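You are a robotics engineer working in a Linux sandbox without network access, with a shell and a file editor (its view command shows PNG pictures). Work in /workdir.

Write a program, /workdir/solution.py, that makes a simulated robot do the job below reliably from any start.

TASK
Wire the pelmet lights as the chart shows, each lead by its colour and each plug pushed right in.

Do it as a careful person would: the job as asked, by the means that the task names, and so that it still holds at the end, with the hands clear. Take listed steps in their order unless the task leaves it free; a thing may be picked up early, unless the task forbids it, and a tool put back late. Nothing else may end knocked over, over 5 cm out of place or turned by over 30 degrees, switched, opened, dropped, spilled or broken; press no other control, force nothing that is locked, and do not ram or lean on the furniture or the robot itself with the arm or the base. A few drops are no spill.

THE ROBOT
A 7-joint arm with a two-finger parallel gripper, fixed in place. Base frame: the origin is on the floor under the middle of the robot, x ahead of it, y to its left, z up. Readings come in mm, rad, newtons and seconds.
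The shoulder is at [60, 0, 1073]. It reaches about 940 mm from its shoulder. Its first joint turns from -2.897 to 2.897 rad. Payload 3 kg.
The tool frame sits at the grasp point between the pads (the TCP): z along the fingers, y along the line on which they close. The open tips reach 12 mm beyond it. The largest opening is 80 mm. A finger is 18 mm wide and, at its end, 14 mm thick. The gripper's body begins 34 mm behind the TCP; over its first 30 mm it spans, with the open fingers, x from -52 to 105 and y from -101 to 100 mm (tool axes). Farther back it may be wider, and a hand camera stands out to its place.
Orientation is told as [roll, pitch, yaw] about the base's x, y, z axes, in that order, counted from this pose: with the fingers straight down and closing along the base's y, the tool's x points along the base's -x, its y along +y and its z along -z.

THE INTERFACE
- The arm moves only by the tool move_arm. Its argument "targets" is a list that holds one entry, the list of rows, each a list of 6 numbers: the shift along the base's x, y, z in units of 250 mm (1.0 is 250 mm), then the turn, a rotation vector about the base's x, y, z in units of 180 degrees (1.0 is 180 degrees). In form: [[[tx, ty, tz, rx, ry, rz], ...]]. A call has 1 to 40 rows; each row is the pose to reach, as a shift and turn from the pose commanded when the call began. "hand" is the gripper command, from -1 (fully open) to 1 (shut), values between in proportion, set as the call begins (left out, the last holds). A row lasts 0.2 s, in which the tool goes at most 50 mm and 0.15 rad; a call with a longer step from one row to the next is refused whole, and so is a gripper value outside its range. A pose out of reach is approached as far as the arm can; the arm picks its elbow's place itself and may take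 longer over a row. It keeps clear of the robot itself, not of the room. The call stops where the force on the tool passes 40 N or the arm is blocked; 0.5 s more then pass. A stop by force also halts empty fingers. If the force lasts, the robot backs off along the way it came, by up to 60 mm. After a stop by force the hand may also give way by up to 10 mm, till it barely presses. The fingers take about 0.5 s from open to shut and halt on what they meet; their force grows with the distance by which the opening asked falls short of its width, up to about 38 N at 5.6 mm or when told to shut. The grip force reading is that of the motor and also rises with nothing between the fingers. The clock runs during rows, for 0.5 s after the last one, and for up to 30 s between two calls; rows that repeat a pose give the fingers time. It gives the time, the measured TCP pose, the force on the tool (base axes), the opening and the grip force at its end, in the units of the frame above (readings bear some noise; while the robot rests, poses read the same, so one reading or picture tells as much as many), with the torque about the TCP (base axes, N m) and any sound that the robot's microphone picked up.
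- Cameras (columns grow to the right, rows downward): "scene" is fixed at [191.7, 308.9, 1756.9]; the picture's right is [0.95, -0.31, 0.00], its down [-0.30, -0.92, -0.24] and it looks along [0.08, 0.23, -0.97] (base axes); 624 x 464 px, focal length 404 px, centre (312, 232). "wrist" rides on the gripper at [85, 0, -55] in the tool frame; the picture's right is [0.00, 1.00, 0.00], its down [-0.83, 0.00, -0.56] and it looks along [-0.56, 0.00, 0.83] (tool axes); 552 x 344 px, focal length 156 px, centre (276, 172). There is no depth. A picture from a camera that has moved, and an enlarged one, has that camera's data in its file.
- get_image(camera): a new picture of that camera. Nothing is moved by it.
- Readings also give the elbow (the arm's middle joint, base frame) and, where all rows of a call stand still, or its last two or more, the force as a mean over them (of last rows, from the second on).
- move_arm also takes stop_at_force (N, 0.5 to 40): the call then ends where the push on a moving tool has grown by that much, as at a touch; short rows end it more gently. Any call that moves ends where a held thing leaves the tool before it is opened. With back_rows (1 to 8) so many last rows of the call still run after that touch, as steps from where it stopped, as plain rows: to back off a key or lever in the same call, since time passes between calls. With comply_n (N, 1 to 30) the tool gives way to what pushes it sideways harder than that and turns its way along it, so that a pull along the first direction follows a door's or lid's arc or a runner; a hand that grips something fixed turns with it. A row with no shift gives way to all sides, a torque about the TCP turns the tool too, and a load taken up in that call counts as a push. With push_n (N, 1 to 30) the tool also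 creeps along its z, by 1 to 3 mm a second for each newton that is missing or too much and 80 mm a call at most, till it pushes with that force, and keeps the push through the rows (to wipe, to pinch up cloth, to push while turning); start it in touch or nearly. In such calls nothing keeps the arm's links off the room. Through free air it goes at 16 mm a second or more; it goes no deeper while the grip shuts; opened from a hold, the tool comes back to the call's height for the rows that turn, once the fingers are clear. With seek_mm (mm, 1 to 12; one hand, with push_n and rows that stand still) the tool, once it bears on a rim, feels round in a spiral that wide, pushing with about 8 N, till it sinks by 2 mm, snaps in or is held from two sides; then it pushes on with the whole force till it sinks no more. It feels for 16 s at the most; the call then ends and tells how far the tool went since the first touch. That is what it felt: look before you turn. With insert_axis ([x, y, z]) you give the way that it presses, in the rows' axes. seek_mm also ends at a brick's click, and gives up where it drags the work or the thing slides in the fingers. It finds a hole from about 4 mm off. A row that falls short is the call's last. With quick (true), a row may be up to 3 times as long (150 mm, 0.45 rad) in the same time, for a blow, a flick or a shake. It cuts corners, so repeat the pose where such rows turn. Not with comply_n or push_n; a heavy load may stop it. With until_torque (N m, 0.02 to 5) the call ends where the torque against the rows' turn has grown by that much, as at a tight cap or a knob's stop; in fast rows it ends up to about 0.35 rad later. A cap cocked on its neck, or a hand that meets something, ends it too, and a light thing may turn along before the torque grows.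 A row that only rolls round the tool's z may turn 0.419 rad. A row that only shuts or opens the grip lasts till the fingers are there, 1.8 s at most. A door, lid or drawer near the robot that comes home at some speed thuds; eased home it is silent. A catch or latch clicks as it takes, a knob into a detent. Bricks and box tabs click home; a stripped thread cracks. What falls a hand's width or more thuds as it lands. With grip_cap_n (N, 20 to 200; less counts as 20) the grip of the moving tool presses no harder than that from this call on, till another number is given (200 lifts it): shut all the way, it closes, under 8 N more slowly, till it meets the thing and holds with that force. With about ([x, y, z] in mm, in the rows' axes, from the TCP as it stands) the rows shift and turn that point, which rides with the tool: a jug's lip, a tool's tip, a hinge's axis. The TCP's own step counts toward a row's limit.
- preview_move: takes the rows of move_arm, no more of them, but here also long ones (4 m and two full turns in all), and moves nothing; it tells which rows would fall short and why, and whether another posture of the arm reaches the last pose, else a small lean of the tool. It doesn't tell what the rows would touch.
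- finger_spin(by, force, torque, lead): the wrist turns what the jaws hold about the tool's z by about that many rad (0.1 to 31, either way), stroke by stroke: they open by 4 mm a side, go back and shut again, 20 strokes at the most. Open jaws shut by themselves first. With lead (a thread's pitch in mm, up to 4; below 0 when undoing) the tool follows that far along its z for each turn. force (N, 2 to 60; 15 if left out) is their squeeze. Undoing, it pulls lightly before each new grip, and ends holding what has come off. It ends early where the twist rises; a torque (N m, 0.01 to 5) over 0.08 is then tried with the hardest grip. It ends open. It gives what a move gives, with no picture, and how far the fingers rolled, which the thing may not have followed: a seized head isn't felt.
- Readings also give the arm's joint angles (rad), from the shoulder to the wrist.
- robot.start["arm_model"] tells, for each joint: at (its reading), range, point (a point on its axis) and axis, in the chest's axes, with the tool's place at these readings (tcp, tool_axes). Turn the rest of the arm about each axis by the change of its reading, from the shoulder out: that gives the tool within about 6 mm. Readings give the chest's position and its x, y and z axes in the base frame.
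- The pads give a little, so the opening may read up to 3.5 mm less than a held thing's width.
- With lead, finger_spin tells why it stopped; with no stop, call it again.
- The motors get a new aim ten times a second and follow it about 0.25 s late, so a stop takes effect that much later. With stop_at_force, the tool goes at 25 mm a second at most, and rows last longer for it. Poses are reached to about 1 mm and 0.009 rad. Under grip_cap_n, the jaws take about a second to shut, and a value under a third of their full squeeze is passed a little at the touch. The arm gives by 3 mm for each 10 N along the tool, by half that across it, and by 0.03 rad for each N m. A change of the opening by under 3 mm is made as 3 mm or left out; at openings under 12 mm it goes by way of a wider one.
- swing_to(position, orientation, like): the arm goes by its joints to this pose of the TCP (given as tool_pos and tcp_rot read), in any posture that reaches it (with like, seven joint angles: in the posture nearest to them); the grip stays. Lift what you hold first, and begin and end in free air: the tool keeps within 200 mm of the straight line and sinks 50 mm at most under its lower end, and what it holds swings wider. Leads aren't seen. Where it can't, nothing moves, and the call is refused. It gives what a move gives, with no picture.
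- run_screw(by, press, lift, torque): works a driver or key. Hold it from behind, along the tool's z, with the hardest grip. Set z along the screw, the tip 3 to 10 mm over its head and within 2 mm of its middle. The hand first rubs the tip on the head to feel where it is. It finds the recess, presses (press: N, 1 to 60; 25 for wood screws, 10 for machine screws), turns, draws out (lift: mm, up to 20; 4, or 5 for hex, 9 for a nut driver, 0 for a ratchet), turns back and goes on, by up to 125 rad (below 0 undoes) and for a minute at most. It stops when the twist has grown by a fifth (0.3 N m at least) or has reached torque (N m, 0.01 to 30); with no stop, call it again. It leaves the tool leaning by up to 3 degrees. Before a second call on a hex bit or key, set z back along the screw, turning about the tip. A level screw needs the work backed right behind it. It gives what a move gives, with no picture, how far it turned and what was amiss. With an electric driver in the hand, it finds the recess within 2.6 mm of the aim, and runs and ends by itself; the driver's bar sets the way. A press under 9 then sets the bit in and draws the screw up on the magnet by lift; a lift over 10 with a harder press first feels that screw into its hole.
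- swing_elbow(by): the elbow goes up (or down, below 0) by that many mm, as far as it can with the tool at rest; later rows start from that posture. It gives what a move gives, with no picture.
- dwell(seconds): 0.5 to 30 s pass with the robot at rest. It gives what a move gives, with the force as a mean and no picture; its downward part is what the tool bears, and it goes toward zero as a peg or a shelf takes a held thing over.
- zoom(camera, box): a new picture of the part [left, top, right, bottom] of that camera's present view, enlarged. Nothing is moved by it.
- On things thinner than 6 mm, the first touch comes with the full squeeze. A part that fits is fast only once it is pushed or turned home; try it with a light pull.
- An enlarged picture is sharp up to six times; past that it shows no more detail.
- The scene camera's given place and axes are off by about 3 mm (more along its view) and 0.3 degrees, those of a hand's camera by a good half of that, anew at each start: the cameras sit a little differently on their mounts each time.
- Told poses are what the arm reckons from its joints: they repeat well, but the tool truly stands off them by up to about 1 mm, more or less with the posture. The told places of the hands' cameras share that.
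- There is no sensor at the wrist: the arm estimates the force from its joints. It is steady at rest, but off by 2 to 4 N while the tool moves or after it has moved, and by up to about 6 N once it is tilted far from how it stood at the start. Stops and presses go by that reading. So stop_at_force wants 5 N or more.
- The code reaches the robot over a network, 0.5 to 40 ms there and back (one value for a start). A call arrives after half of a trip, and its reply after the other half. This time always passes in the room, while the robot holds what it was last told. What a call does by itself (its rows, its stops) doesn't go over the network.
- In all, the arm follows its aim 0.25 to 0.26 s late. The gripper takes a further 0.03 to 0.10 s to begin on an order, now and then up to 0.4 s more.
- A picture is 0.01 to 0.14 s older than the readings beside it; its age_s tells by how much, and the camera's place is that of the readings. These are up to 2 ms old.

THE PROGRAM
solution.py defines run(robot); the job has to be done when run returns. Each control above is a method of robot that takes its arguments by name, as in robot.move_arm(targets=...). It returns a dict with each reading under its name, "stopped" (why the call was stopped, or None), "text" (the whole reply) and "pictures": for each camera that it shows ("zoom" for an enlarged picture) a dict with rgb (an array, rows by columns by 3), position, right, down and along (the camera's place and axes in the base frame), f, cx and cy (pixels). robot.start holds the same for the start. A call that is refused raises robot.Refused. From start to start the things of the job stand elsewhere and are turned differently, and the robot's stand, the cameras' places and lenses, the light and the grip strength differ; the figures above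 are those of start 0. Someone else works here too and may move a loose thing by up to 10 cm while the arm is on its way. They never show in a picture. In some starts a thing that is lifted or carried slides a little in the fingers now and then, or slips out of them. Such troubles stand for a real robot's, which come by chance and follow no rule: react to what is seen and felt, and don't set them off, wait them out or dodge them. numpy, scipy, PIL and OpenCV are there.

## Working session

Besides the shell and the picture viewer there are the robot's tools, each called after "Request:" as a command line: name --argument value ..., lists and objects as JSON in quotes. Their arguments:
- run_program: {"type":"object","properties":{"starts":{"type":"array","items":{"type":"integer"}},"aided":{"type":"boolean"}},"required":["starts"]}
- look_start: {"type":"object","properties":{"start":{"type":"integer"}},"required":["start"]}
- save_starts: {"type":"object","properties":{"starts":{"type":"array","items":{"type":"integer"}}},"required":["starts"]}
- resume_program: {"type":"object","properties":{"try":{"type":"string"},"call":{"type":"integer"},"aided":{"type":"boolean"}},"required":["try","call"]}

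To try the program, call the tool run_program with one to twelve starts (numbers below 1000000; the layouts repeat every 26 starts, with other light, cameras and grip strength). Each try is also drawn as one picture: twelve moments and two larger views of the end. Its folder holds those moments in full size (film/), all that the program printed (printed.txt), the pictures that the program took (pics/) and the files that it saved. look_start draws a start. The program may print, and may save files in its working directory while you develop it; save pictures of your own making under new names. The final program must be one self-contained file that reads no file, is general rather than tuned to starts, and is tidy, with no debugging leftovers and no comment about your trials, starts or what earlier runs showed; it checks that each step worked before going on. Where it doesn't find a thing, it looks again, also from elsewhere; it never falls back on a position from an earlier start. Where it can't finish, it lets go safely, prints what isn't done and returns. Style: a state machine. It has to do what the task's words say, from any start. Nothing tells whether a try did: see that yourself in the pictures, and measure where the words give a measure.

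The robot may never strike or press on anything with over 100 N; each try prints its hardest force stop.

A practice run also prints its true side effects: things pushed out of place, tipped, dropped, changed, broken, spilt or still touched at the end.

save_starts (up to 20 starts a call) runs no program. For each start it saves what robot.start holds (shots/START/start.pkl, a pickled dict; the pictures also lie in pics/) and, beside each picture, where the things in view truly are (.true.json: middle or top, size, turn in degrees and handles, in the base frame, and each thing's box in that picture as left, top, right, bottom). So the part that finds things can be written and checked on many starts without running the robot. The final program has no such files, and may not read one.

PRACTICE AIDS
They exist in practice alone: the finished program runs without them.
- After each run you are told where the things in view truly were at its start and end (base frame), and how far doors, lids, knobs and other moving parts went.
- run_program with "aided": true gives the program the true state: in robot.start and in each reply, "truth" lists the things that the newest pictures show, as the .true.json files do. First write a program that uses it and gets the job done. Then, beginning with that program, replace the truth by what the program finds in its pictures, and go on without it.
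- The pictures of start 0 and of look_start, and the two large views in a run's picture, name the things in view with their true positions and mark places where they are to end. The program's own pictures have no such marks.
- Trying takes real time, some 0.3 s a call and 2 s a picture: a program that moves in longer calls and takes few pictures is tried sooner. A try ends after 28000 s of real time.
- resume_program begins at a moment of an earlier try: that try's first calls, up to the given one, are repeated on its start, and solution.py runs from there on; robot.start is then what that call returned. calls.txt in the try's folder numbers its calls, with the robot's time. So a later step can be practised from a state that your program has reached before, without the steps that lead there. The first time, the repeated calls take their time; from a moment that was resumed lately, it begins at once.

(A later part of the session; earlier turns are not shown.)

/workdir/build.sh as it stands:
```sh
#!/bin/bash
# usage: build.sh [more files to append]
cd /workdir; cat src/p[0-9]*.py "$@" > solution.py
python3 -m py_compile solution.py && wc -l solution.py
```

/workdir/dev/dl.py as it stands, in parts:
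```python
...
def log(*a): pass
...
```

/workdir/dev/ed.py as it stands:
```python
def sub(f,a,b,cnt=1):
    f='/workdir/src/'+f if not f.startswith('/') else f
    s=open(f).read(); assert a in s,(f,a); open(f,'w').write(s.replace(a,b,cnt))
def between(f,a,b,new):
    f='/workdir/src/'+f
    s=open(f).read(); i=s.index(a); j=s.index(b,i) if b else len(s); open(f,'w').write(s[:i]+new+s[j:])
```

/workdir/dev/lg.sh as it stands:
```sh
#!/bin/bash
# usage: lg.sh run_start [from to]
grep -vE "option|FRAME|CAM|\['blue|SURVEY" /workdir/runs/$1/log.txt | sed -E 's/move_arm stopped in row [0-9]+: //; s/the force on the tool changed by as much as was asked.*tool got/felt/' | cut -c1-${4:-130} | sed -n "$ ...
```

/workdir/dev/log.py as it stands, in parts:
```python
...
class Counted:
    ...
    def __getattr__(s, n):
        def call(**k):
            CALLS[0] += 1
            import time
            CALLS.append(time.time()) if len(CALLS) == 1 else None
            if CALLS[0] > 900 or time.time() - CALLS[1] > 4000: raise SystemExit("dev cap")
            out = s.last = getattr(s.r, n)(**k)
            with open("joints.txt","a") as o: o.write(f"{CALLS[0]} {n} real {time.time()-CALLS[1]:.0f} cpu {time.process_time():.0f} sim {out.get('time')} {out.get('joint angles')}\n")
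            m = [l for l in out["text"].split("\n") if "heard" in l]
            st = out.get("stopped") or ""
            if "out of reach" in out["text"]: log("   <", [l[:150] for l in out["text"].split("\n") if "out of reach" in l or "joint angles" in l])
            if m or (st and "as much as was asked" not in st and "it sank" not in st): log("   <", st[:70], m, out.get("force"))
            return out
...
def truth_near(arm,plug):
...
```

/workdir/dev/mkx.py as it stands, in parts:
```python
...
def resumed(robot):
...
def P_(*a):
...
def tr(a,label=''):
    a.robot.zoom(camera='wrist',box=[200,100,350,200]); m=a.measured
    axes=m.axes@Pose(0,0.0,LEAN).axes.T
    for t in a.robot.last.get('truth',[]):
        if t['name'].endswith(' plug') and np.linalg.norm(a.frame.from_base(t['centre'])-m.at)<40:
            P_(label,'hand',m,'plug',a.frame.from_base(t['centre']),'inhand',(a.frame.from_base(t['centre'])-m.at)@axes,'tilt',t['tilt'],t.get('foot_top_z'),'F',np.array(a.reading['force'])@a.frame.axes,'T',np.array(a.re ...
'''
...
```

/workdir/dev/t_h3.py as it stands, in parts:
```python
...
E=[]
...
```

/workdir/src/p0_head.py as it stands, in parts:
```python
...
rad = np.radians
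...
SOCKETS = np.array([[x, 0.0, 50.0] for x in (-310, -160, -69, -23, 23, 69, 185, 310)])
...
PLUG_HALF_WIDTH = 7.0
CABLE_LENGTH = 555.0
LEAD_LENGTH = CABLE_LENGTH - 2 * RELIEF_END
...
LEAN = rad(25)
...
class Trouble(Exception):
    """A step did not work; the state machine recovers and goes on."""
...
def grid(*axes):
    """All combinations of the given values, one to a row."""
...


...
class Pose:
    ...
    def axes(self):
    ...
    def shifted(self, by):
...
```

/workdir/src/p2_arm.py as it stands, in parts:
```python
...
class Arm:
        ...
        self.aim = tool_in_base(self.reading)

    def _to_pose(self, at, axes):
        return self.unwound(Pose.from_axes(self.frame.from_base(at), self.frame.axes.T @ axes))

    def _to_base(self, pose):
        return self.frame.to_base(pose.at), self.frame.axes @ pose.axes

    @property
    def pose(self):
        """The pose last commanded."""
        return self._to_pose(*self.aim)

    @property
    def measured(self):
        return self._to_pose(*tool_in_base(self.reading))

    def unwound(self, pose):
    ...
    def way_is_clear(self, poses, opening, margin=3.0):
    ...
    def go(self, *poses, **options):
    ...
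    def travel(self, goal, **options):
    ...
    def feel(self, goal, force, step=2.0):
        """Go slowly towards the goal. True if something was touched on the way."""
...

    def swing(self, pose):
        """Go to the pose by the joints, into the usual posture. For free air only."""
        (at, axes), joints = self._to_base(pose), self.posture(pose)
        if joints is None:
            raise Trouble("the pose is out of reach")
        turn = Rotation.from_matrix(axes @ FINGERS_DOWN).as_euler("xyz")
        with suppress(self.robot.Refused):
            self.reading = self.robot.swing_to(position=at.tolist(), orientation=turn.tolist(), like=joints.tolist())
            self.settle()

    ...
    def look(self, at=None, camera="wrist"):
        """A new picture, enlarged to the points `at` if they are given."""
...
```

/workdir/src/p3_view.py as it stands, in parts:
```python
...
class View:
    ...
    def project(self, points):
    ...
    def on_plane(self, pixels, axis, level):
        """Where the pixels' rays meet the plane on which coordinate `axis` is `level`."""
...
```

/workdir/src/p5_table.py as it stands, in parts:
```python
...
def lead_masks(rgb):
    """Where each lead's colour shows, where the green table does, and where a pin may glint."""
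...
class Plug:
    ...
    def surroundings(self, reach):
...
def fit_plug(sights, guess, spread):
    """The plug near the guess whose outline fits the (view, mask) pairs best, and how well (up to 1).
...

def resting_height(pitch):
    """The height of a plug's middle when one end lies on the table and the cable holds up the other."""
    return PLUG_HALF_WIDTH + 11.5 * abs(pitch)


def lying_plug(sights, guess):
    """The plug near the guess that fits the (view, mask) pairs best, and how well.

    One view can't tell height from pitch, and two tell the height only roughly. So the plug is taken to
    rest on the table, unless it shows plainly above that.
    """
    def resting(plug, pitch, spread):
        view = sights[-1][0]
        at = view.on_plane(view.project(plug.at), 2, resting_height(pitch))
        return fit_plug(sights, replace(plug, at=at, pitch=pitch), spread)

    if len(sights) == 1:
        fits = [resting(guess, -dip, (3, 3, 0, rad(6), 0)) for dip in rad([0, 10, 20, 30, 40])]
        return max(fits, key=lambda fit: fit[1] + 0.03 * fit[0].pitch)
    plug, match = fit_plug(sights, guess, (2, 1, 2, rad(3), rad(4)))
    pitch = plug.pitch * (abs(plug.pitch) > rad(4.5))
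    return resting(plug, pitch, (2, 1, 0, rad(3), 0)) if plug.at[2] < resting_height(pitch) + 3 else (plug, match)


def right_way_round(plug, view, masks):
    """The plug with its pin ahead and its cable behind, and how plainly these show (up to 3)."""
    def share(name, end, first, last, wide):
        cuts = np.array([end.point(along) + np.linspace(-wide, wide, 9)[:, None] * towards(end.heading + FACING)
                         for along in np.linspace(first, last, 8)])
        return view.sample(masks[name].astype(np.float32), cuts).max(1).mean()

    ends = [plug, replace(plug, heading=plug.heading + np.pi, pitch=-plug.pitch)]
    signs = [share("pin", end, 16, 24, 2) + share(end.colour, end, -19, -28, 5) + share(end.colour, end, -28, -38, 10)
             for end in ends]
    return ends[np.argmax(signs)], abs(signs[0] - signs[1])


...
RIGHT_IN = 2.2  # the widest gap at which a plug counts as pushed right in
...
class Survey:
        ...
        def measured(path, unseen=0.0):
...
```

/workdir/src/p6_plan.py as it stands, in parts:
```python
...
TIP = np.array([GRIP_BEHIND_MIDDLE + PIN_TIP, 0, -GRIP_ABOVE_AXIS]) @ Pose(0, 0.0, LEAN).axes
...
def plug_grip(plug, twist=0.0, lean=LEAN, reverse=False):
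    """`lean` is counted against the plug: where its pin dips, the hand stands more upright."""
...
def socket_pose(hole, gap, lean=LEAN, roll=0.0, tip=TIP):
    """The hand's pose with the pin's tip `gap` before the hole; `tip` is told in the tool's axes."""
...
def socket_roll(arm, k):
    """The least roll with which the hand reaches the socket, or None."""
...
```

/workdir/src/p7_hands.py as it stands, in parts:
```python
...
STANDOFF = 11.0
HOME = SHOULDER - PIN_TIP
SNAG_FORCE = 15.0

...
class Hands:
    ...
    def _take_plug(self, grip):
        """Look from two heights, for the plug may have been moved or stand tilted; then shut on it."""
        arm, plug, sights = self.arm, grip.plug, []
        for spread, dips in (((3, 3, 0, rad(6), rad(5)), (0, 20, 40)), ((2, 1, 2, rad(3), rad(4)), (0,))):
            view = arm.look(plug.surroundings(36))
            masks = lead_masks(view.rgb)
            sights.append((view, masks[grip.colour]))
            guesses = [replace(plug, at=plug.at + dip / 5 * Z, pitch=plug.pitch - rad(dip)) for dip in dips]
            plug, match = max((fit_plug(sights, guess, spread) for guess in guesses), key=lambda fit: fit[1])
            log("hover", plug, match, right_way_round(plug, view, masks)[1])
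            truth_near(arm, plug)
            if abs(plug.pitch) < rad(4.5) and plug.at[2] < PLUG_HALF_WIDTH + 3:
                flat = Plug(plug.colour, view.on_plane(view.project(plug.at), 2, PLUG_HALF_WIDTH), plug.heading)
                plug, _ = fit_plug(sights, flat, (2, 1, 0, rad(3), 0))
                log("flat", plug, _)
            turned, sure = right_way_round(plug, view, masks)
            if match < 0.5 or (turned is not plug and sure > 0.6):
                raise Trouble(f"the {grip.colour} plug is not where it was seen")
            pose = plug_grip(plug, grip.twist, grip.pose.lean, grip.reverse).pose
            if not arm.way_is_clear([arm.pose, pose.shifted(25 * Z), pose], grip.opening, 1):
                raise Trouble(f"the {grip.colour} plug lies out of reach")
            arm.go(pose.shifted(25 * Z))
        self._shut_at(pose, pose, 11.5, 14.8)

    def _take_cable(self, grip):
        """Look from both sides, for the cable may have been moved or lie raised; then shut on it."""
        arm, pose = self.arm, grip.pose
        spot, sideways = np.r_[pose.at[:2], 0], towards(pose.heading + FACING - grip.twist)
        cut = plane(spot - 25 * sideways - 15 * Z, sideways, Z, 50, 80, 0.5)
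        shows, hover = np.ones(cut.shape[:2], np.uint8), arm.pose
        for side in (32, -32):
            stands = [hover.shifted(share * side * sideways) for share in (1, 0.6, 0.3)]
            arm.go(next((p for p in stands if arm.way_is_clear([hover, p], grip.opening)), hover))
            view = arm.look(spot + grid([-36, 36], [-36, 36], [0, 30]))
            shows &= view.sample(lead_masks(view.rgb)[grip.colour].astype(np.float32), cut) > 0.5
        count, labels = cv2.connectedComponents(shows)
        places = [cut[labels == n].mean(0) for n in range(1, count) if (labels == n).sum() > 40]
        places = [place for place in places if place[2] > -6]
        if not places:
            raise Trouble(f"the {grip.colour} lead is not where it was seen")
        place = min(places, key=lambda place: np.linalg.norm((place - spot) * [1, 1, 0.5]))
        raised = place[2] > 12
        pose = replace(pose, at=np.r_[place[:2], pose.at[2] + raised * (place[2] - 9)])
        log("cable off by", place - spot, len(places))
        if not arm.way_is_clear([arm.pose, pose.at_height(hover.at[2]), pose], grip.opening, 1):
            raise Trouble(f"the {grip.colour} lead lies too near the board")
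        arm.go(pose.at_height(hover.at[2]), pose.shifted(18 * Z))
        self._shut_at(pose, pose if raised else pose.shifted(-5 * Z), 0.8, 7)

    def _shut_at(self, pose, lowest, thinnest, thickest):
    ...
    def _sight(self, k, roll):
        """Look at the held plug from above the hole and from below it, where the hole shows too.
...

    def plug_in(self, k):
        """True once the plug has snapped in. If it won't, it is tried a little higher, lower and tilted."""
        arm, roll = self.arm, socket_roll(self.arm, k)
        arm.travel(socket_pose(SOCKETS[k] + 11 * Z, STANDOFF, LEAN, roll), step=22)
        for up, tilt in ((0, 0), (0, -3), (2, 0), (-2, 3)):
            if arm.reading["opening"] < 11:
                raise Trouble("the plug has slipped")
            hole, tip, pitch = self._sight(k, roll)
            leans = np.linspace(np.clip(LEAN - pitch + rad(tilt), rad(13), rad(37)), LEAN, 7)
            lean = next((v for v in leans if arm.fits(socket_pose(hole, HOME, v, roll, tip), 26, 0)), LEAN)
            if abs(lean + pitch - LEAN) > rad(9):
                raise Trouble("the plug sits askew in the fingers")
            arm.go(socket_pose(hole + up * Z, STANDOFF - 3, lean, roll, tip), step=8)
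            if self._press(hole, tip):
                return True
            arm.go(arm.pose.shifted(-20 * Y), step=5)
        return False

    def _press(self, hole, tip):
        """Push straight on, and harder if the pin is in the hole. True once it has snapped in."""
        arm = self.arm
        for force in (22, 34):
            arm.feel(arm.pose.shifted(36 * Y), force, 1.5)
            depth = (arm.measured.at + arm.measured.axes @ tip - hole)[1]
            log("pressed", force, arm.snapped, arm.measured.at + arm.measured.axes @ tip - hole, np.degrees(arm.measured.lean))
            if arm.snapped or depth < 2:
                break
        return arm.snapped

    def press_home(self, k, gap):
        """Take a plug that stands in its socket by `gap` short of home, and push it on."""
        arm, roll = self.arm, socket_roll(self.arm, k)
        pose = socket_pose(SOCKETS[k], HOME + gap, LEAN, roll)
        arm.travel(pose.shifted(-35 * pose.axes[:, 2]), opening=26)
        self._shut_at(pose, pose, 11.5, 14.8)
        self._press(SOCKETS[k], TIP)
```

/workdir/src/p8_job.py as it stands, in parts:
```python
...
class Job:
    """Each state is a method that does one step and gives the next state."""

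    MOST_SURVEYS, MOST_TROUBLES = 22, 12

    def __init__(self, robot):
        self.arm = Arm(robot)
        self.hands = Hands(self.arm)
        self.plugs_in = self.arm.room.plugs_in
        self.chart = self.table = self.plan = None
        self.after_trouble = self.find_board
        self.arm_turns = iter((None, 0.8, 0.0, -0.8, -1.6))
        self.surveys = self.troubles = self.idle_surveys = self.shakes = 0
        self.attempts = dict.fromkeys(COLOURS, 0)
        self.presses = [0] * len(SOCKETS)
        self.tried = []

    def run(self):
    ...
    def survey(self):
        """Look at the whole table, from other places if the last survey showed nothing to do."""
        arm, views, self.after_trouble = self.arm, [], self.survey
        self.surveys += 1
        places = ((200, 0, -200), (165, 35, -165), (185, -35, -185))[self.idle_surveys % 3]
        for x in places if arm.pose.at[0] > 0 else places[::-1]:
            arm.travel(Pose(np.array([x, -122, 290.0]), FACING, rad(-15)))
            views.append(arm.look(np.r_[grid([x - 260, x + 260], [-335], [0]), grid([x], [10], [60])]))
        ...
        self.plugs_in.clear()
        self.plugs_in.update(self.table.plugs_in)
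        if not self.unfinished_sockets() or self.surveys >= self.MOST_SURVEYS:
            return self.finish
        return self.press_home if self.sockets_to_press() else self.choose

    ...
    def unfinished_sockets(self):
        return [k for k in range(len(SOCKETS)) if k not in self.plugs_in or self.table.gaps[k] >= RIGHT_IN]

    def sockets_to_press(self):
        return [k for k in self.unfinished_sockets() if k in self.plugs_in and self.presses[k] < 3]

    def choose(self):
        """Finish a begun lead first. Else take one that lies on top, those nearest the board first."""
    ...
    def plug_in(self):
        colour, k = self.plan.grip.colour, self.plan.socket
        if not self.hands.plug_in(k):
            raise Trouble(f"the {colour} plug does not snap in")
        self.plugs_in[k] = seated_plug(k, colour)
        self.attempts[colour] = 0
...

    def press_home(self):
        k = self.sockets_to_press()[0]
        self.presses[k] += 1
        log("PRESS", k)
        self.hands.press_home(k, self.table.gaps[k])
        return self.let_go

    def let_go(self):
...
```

View /workdir/dev/m0.png

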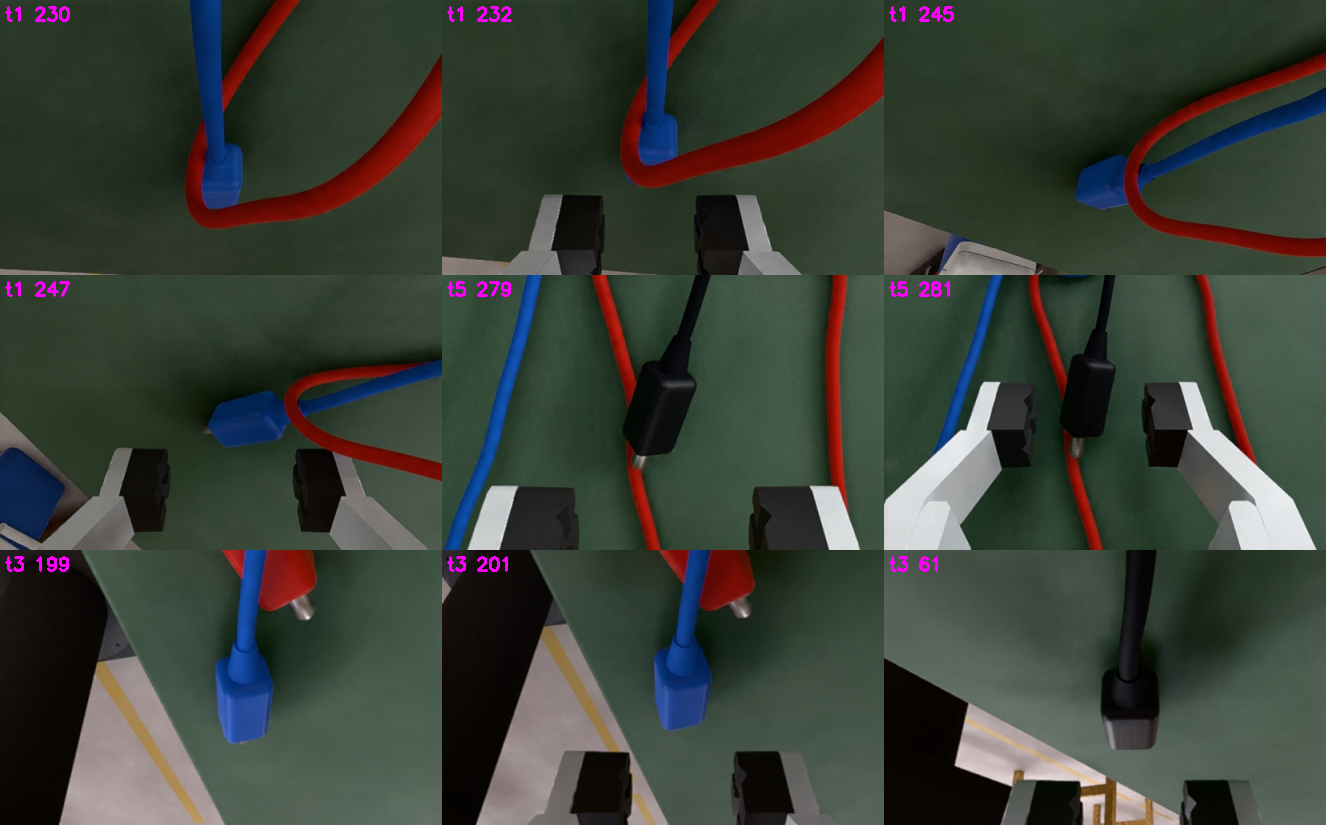

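```bash
cd /workdir && python3 - <<'EOF'
exec(open('/workdir/dev/ed.py').read())
between('p5_table.py','''def resting_height(pitch):''','''def right_way_round''','''def lying_plug(sights, guess):
    """The plug near the guess that fits the (view, mask) pairs best, and how well.

    One view can't tell height from pitch, and two tell the height only roughly. So the plug is taken to
    rest with its lower end on the table or on a cable, unless that fits plainly worse.
    """
    def resting(plug, pitch, spread):
        view, height = sights[-1][0], PLUG_HALF_WIDTH + 11.5 * abs(pitch)
        height += CABLE_WIDTH * (len(sights) > 1 and plug.at[2] > height + CABLE_WIDTH)
        return fit_plug(sights, replace(plug, at=view.on_plane(view.project(plug.at), 2, height), pitch=pitch), spread)

    if len(sights) == 1:
        fits = [resting(guess, -dip, (3, 3, 0, rad(6), 0)) for dip in rad([0, 10, 20, 30, 40])]
        return max(fits, key=lambda fit: fit[1] + 0.03 * fit[0].pitch)
    free, match = fit_plug(sights, guess, (2, 1, 2, rad(3), rad(4)))
    fit = resting(free, free.pitch * (abs(free.pitch) > rad(4.5)), (2, 1, 0, rad(3), 0))
    return fit if fit[1] > match - 0.15 else (free, match)


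''')
sub('p0_head.py','CABLE_LENGTH = 555.0','CABLE_LENGTH, CABLE_WIDTH = 555.0, 3.0')
between('p7_hands.py','''        arm, plug, sights = self.arm, grip.plug, []''','''    def _take_cable''','''        arm, plug, sights = self.arm, grip.plug, []
        for first_look in (True, False):
            view = arm.look(plug.surroundings(36))
            masks = lead_masks(view.rgb)
            sights.append((view, masks[grip.colour]))
            plug, match = lying_plug(sights, plug)
            turned, sure = right_way_round(plug, view, masks)
            log("hover", plug, match, sure)
            truth_near(arm, plug)
            if match < 0.5 or (first_look and turned is not plug and sure > 0.6):
                raise Trouble(f"the {grip.colour} plug is not where it was seen")
            pose = self._pose_to_take(plug, grip)
            arm.go(pose.shifted(25 * Z))
        self._shut_at(pose, pose, 11.5, 14.8)

    def _pose_to_take(self, plug, grip):
        """The planned grip on the plug as it now lies, turned or set upright a little if the arm needs that."""
        for turn, upright in sorted(rad(grid([0, -6, 6, -12, 12], [0, 3, 6])), key=np.linalg.norm):
            lean = grip.pose.lean - upright * np.sign(grip.pose.lean)
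            pose = plug_grip(plug, grip.twist + turn, lean, grip.reverse).pose
            if abs(grip.twist + turn) < rad(40) and self.arm.way_is_clear(
                    [self.arm.pose, pose.shifted(25 * Z), pose], grip.opening, 1):
                return pose
        raise Trouble(f"the {grip.colour} plug lies out of reach")

''')
between('p7_hands.py','''    def plug_in(self, k):''',None,'''    def plug_in(self, k):
        """Push the held plug in till it snaps; if it won't, try a little higher, lower and tilted.

        Gives whether it is known to be home, which it is not if the fingers came up against the module.
        """
        arm, roll = self.arm, socket_roll(self.arm, k)
        arm.travel(socket_pose(SOCKETS[k] + 11 * Z, STANDOFF, LEAN, roll), step=22)
        for up, tilt in ((0, 0), (0, -3), (2, 0), (-2, 3)):
            if arm.reading["opening"] < 11:
                raise Trouble("the plug has slipped")
            hole, tip, pitch = self._sight(k, roll)
            leans = np.linspace(np.clip(LEAN - pitch + rad(tilt), rad(13), rad(37)), LEAN, 7)
            lean = next((v for v in leans if arm.fits(socket_pose(hole, HOME, v, roll, tip), 26, 0)), LEAN)
            if abs(lean + pitch - LEAN) > rad(9):
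                raise Trouble("the plug sits askew in the fingers")
            arm.go(socket_pose(hole + up * Z, STANDOFF - 3, lean, roll, tip), step=8)
            snapped, fingers_touch = self._press(hole, tip)
            if snapped or fingers_touch:
                return not fingers_touch
            arm.go(arm.pose.shifted(-20 * Y), step=5)
        raise Trouble("the plug does not snap in")

    def _press(self, hole, tip):
        """Push straight on, and once the pin is in the hole, again and harder.

        Gives whether the plug snapped in, and whether the fingers came up against the module.
        """
        arm, snapped = self.arm, False
        for force in (22, 34):
            arm.feel(arm.pose.shifted(36 * Y), force, 1.5)
            snapped |= "snap" in arm.reading["text"]
            depth = (arm.measured.at + arm.measured.axes @ tip - hole)[1]
            log("pressed", force, snapped, arm.measured.at + arm.measured.axes @ tip - hole, np.degrees(arm.measured.lean))
            if depth < 2 and not snapped:
                break
        return snapped, depth > FINGERS_AT_FACE

    def press_home(self, k, gap):
        """Take a plug that stands in its socket by `gap` short of home, and push it on."""
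        arm, roll = self.arm, socket_roll(self.arm, k)
        pose = socket_pose(SOCKETS[k], HOME + gap + 1, LEAN, roll)
        arm.travel(pose.shifted(-35 * pose.axes[:, 2]), opening=26)
        self._shut_at(pose, pose, 11.5, 14.8)
        self._press(SOCKETS[k], TIP)
''')
sub('p7_hands.py','''SNAG_FORCE = 15.0''','''FINGERS_AT_FACE = 14.5  # how deep a well held plug's tip would be as the fingertips reach the module
SNAG_FORCE = 15.0''')
between('p2_arm.py','''    @property
    def snapped''','''    def swing''','')
sub('p8_job.py','''        if not self.hands.plug_in(k):
            raise Trouble(f"the {colour} plug does not snap in")
        self.plugs_in[k]''','''        self.presses[k] = int(self.hands.plug_in(k))
        self.plugs_in[k]''')
sub('p8_job.py','''        return [k for k in range(len(SOCKETS)) if k not in self.plugs_in or self.table.gaps[k] >= RIGHT_IN]''','''        """Those that are empty, or whose plug has not been pressed home or stands out."""
        return [k for k, gap in self.table.gaps.items() if gap is None or gap >= RIGHT_IN or not self.presses[k]]''')
sub('p8_job.py','''        self.plugs_in.update(self.table.plugs_in)
''','''        self.plugs_in.update(self.table.plugs_in)
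        self.presses = [count * (k in self.plugs_in) for k, count in enumerate(self.presses)]
''')
sub('p8_job.py','self.presses[k] < 3','self.presses[k] < 4')
sub('p8_job.py','''        self.presses[k] += 1
        log("PRESS", k)
        self.hands.press_home(k, self.table.gaps[k])
''','''        log("PRESS", k)
        self.hands.press_home(k, self.table.gaps[k])
        self.presses[k] += 1
''')
sub('/workdir/dev/mkx.py',',a.snapped)',')')
EOF
python3 dev/t_h3.py 022_start3 022_start15 022_start1 022_start5; sed -n '/def survey/,/def choose/p' src/p8_job.py
```

```text
 3 199 blue   true z10 p -7 | 1st [ 4. -0.  1.] p-20 m0.84  0.1 | 2nd [-1.3 -0.1  3.1] p-15 m0.86
 1 230 blue   true z12 p-25 | 1st [-1.  0.  1.] p-30 m0.66  0.0 | 2nd [ 3.   3.3 -1.5] p-18 m0.25
 1 459 red    true z8 p  3 | 1st [ 2.  1. -1.] p0 m0.89  1.6 | 2nd [ 2.2  0.7 -1.1] p0 m0.89
 5 279 black  true z13 p-16 | 1st [ 0.  1. -2.] p-20 m0.63  2.2 | 2nd [-1.2  1.4  3.6] p-32 m0.61
38 [ 0.5 -0.2  0.1 -0.8] [0.9 0.8 1.  3.1] [ 2.2  2.1  3.6 16.4]
    def survey(self):
        """Look at the whole table, from other places if the last survey showed nothing to do."""
        arm, views, self.after_trouble = self.arm, [], self.survey
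        self.surveys += 1
        places = ((200, 0, -200), (165, 35, -165), (185, -35, -185))[self.idle_surveys % 3]
        for x in places if arm.pose.at[0] > 0 else places[::-1]:
            arm.travel(Pose(np.array([x, -122, 290.0]), FACING, rad(-15)))
            views.append(arm.look(np.r_[grid([x - 260, x + 260], [-335], [0]), grid([x], [10], [60])]))
        self.table = Survey(views, self.chart, self.plugs_in)
        log("SURVEY", self.surveys, *[p for c in COLOURS for p in self.table.plugs[c]])
        log("gaps", self.table.gaps)
        dump(self.table, self.surveys)
        if self.table.lead_on_hand() and self.shakes < 3:
            return self.shake_off
        self.shakes = 0
        self.plugs_in.clear()
        self.plugs_in.update(self.table.plugs_in)
        self.presses = [count * (k in self.plugs_in) for k, count in enumerate(self.presses)]
        if not self.unfinished_sockets() or self.surveys >= self.MOST_SURVEYS:
            return self.finish
        return self.press_home if self.sockets_to_press() else self.choose

    def empty_sockets(self, colour):
        return [k for k, wanted in enumerate(self.chart) if wanted == colour and k not in self.plugs_in]

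    def unfinished_sockets(self):
        """Those that are empty, or whose plug has not been pressed home or stands out."""
        return [k for k, gap in self.table.gaps.items() if gap is None or gap >= RIGHT_IN or not self.presses[k]]

    def sockets_to_press(self):
        return [k for k in self.unfinished_sockets() if k in self.plugs_in and self.presses[k] < 4]

    def choose(self):
```

```bash
cd /workdir && python3 - <<'EOF'
exec(open('/workdir/dev/ed.py').read())
between('p7_hands.py','''    def press_home(self, k, gap):''',None,'''    def press_home(self, k, gap):
        """Take a plug that stands in its socket, `gap` short of home, and push it on. Gives whether it is home.

        Unless it snaps, it is tried with a light pull, and if it comes out it is plugged in anew.
        """
        arm, roll = self.arm, socket_roll(self.arm, k)
        pose = socket_pose(SOCKETS[k], HOME + gap + 1, LEAN, roll)
        arm.travel(pose.shifted(-35 * pose.axes[:, 2]), opening=26)
        self._shut_at(pose, pose, 11.5, 14.8)
        snapped, fingers_touch = self._press(SOCKETS[k], TIP)
        if not snapped:
            if not arm.feel(arm.pose.shifted(-24 * Y), 13, 1.0):
                log("came out")
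                return self.plug_in(k)
            _, fingers_touch = self._press(SOCKETS[k], TIP)
        return not fingers_touch
''')
sub('p8_job.py','''        self.presses = [0] * len(SOCKETS)
''','''        self.presses = [0] * len(SOCKETS)
        self.pressed_home = set()
''')
sub('p8_job.py','''        self.presses = [count * (k in self.plugs_in) for k, count in enumerate(self.presses)]
''','''        self.pressed_home &= {k for k in self.plugs_in if self.table.gaps[k] < RIGHT_IN}
''')
between('p8_job.py','''    def unfinished_sockets(self):''','''    def choose(self)''','''    def unfinished_sockets(self):
        return [k for k in range(len(SOCKETS)) if k not in self.pressed_home]

    def sockets_to_press(self):
        return [k for k in self.unfinished_sockets() if k in self.plugs_in and self.presses[k] < 3]

''')
sub('p8_job.py','''        self.presses[k] = int(self.hands.plug_in(k))
''','''        if self.hands.plug_in(k):
            self.pressed_home.add(k)
''')
sub('p8_job.py','''        self.hands.press_home(k, self.table.gaps[k])
        self.presses[k] += 1
''','''        self.presses[k] += 1
        if self.hands.press_home(k, self.table.gaps[k]):
            self.pressed_home.add(k)
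''')
EOF
cat > dev/e1.py <<'EOF'
def run(robot):
    job=resumed(robot); a=job.arm; h=job.hands
    tr(a,'start')
    h.let_go()
    job.pressed_home={0,1,2,3,4,5,6,7}-{int(np.abs(SOCKETS[:,0]-a.pose.at[0]).argmin())}
    state=job.survey
    for _ in range(4):
        P_('state',state.__name__); state=state()
        if state==job.choose: break
    print(open('log.txt').read().replace('np.float64',''))
    print(job.pressed_home)
EOF
python3 dev/mkx.py 016_start15 dev/e1.py; dev/lg.sh 016_start15 1 400 150 | awk -F'[][]' '$2>165 && $2<190'
```

```text
1718 solution.py
[171]    truth [5.5, -0.2, -12.2]
[173]    truth [5.2, 0.3, -11.9]
[173] held below 5.70 above 6.80 z -7.75 pitch -3.31 tip -9.13 hole [0.2, 0.0, 0.5]
[175] pressed 22 False [-1.3, 3.9, -1.2]
[176] pressed 33 False [-1.2, 5.5, -1.0]
[179]    truth [4.9, -0.0, -12.3]
[181]    truth [5.1, 0.7, -12.6]
[181] held below 5.20 above 5.70 z -8.05 pitch -6.85 tip -10.91 hole [0.4, 0.0, 0.3]
[183] pressed 22 False [1.4, -0.1, 3.1]
[186]    truth [5.1, 0.6, -12.4]
[188]    truth [4.9, 0.6, -12.1]
[188] held below 5.30 above 6.20 z -7.85 pitch -5.52 tip -10.16 hole [0.4, 0.0, 0.4]
```

Request:
resume_program --try "016_start15" --call 176 --aided true

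```text
start 15: the program ran to its end; ended at 421 s after 26 calls; force stops 0; side effects: none; picture: runs/025_start15/film.png
truly, at the start (base frame, mm): black lead middle [655.0, 93.0, 743.0]; black plug middle [550.0, 213.0, 747.0], turned -120.0 degrees; black plug middle [588.0, 238.0, 747.0], turned 35.0 degrees; red lead middle [316.0, 351.0, 743.0]; red plug middle [432.0, 236.0, 747.0], turned 105.0 degrees; red plug middle [453.0, 278.0, 747.0], turned -66.0 degrees; blue lead middle [576.0, 61.0, 743.0]; blue plug middle [448.0, 156.0, 747.0], turned -144.0 degrees; blue plug middle [481.0, 189.0, 747.0], turned -130.0 degrees; yellow lead middle [304.0, 455.0, 743.0]; yellow plug middle [440.0, 388.0, 747.0], turned -33.0 degrees; yellow plug middle [467.0, 422.0, 747.0], turned 167.0 degrees; wiring chart middle [731.0, 483.0, 1013.0], turned -45.0 degrees
truly, at the end (base frame, mm): black lead middle [404.0, 333.0, 758.0]; black plug middle [484.0, 462.0, 789.0], turned 47.0 degrees; black plug middle [548.0, 398.0, 789.0], turned 48.0 degrees; red lead middle [316.0, 351.0, 743.0]; red plug middle [432.0, 235.0, 747.0], turned 133.0 degrees; red plug middle [453.0, 278.0, 747.0], turned 141.0 degrees; blue lead middle [563.0, 127.0, 771.0]; blue plug middle [613.0, 333.0, 789.0], turned 60.0 degrees; blue plug middle [678.0, -93.0, 747.0], turned 40.0 degrees; yellow lead middle [512.0, 212.0, 760.0]; yellow plug middle [362.0, 388.0, 749.0], turned -126.0 degrees; yellow plug middle [692.0, 56.0, 747.0], turned 39.0 degrees; wiring chart middle [731.0, 483.0, 1013.0], turned -45.0 degrees
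[2] start hand (22.2,-24.3,56.9 h90 l28 r0) plug [21.5, -18.0, 45.5] inhand [5.5, 0.7, -11.8] tilt 96 [778.0, 797.0] F [-3.9, -1.3, -3.0] T [92.3, -417.1, 100.0]
[4] state survey
[11] state press_home
[17] state let_go
[19] state survey
[2] start hand (22.2,-24.3,56.9 h90 l28 r0) plug [21.5, -18.0, 45.5] inhand [5.5, 0.7, -11.8] tilt 96 [778.0, 797.0] F [-3.9, -1.3, -3.0] T [92.3, -417.1, 100.0]
[4] state survey
[11] SURVEY 1 red(-51.3,-166.3,7.0 h8 p0.0) red(-35.5,-211.5,7.0 h6 p0.0) blue(370.3,-270.2,7.0 h-14 p-0.0) yellow(-194.9,-153.2,7.0 h-171 p-0.0) yellow(275.2,-155.3,7.0 h-7 p0.0)
[11] gaps {0: None, 1: (0.25), 2: (0.25), 3: None, 4: (3.0), 5: None, 6: None, 7: None}
[11] strays 3
[11] state press_home
[11] PRESS 4
[15] shut 12.90 0.91
[16]    < stopped in row 8: the force on the tool changed by as much as was aske ['heard: snap'] [-2.2, 0.6, -0.3]
[16] pressed 22 True [-1.2, 9.2, 0.8] 24.29
[17] pressed 34 True [-1.2, 9.9, 0.9] 24.41
[17] state let_go
[19] state survey
[26] SURVEY 2 red(-35.6,-211.5,7.0 h4 p0.0) red(-52.1,-166.5,7.0 h8 p0.0) blue(369.3,-269.9,7.0 h-15 p-0.0) yellow(275.0,-155.2,7.0 h-7 p0.0) yellow(-194.6,-153.1,7.0 h-170 p-0.0)
[26] gaps {0: None, 1: (0.25), 2: (0.25), 3: None, 4: (0.0), 5: None, 6: None, 7: None}
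[26] strays 6

{1, 2, 4}
```

```bash
cd /workdir && python3 dev/mkx.py 022_start1 dev/e1.py
```

```text
1718 solution.py
```

Request:
resume_program --try "022_start1" --call 108 --aided true

```text
start 1: the program ran to its end; ended at 266 s after 29 calls; force stops 0; side effects: none; picture: runs/026_start1/film.png
truly, at the start (base frame, mm): black lead middle [691.0, 159.0, 743.0]; black plug middle [548.0, 230.0, 747.0], turned -98.0 degrees; black plug middle [575.0, 268.0, 747.0], turned 57.0 degrees; red lead middle [304.0, 315.0, 743.0]; red plug middle [439.0, 231.0, 747.0], turned 78.0 degrees; red plug middle [458.0, 273.0, 747.0], turned -112.0 degrees; blue lead middle [622.0, 88.0, 743.0]; blue plug middle [480.0, 161.0, 747.0], turned -134.0 degrees; blue plug middle [507.0, 198.0, 747.0], turned -120.0 degrees; yellow lead middle [395.0, 414.0, 743.0]; yellow plug middle [498.0, 292.0, 747.0], turned -134.0 degrees; yellow plug middle [528.0, 326.0, 747.0], turned 71.0 degrees; wiring chart middle [731.0, 483.0, 1013.0], turned -45.0 degrees
truly, at the end (base frame, mm): black lead middle [411.0, 318.0, 763.0]; black plug middle [484.0, 463.0, 790.0], turned 43.0 degrees; black plug middle [548.0, 399.0, 790.0], turned 54.0 degrees; red lead middle [303.0, 314.0, 743.0]; red plug middle [439.0, 231.0, 747.0], turned 45.0 degrees; red plug middle [458.0, 273.0, 747.0], turned -127.0 degrees; blue lead middle [622.0, 88.0, 743.0]; blue plug middle [480.0, 160.0, 747.0], turned 137.0 degrees; blue plug middle [507.0, 198.0, 747.0], turned -168.0 degrees; yellow lead middle [590.0, 103.0, 754.0]; yellow plug middle [816.0, 130.0, 789.0], turned -122.0 degrees; yellow plug middle [405.0, 271.0, 749.0], turned 138.0 degrees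; wiring chart middle [731.0, 483.0, 1013.0], turned -45.0 degrees
[2] start hand (309.9,-26.2,56.3 h90 l23 r0) plug [310.4, -15.9, 47.3] inhand [10.7, -0.5, -8.5] tilt 94 [780.0, 797.0] F [-1.1, 0.6, 0.2] T [-233.1, -318.4, 130.0]
[4] state survey
[11] state press_home
[20] state let_go
[22] state survey
[2] start hand (309.9,-26.2,56.3 h90 l23 r0) plug [310.4, -15.9, 47.3] inhand [10.7, -0.5, -8.5] tilt 94 [780.0, 797.0] F [-1.1, 0.6, 0.2] T [-233.1, -318.4, 130.0]
[4] state survey
[11] SURVEY 1 red(-44.4,-166.2,7.0 h20 p0.0) red(-35.9,-214.5,7.0 h28 p0.0) blue(51.8,-231.2,7.0 h-170 p-0.0) blue(43.7,-186.3,7.0 h-171 p-0.0) yellow(-81.2,-205.6,7.0 h-177 p-0.0)
[11] gaps {0: None, 1: (0.0), 2: (0.0), 3: None, 4: None, 5: None, 6: None, 7: (0.75)}
[11] strays 1
[11] state press_home
[11] PRESS 7
[15] shut 13.20 0.75
[16] pressed 22 False [-0.1, 9.5, 0.9] 24.69
[17] pressed 34 False [-0.2, 9.6, 1.0] 24.64
[19] pressed 22 False [-0.2, 9.6, 1.0] 24.81
[20] pressed 34 False [-0.1, 9.8, 0.9] 24.12
[20] state let_go
[22] state survey
[29] SURVEY 2 red(-44.5,-166.5,7.0 h25 p0.0) red(-34.1,-213.5,7.0 h26 p0.0) blue(51.3,-231.6,7.0 h-172 p-0.0) blue(42.9,-184.7,7.0 h-169 p-0.0) yellow(-81.3,-206.5,7.0 h178 p-0.0)
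[29] gaps {0: None, 1: (0.0), 2: (0.0), 3: None, 4: None, 5: None, 6: None, 7: (0.25)}
[29] strays 0

{1, 2, 7}
```

```bash
cd /workdir && sed -i 's/MOST_SURVEYS, MOST_TROUBLES = 22, 12/MOST_SURVEYS, MOST_TROUBLES = 30, 14/' src/p8_job.py && sed -i 's/CALLS\[0\] > 900 or time.time() - CALLS\[1\] > 4000/CALLS[0] > 1000 or time.time() - CALLS[1] > 9000/' dev/log.py && ./build.sh dev/log.py
```

```text
1685 solution.py
```

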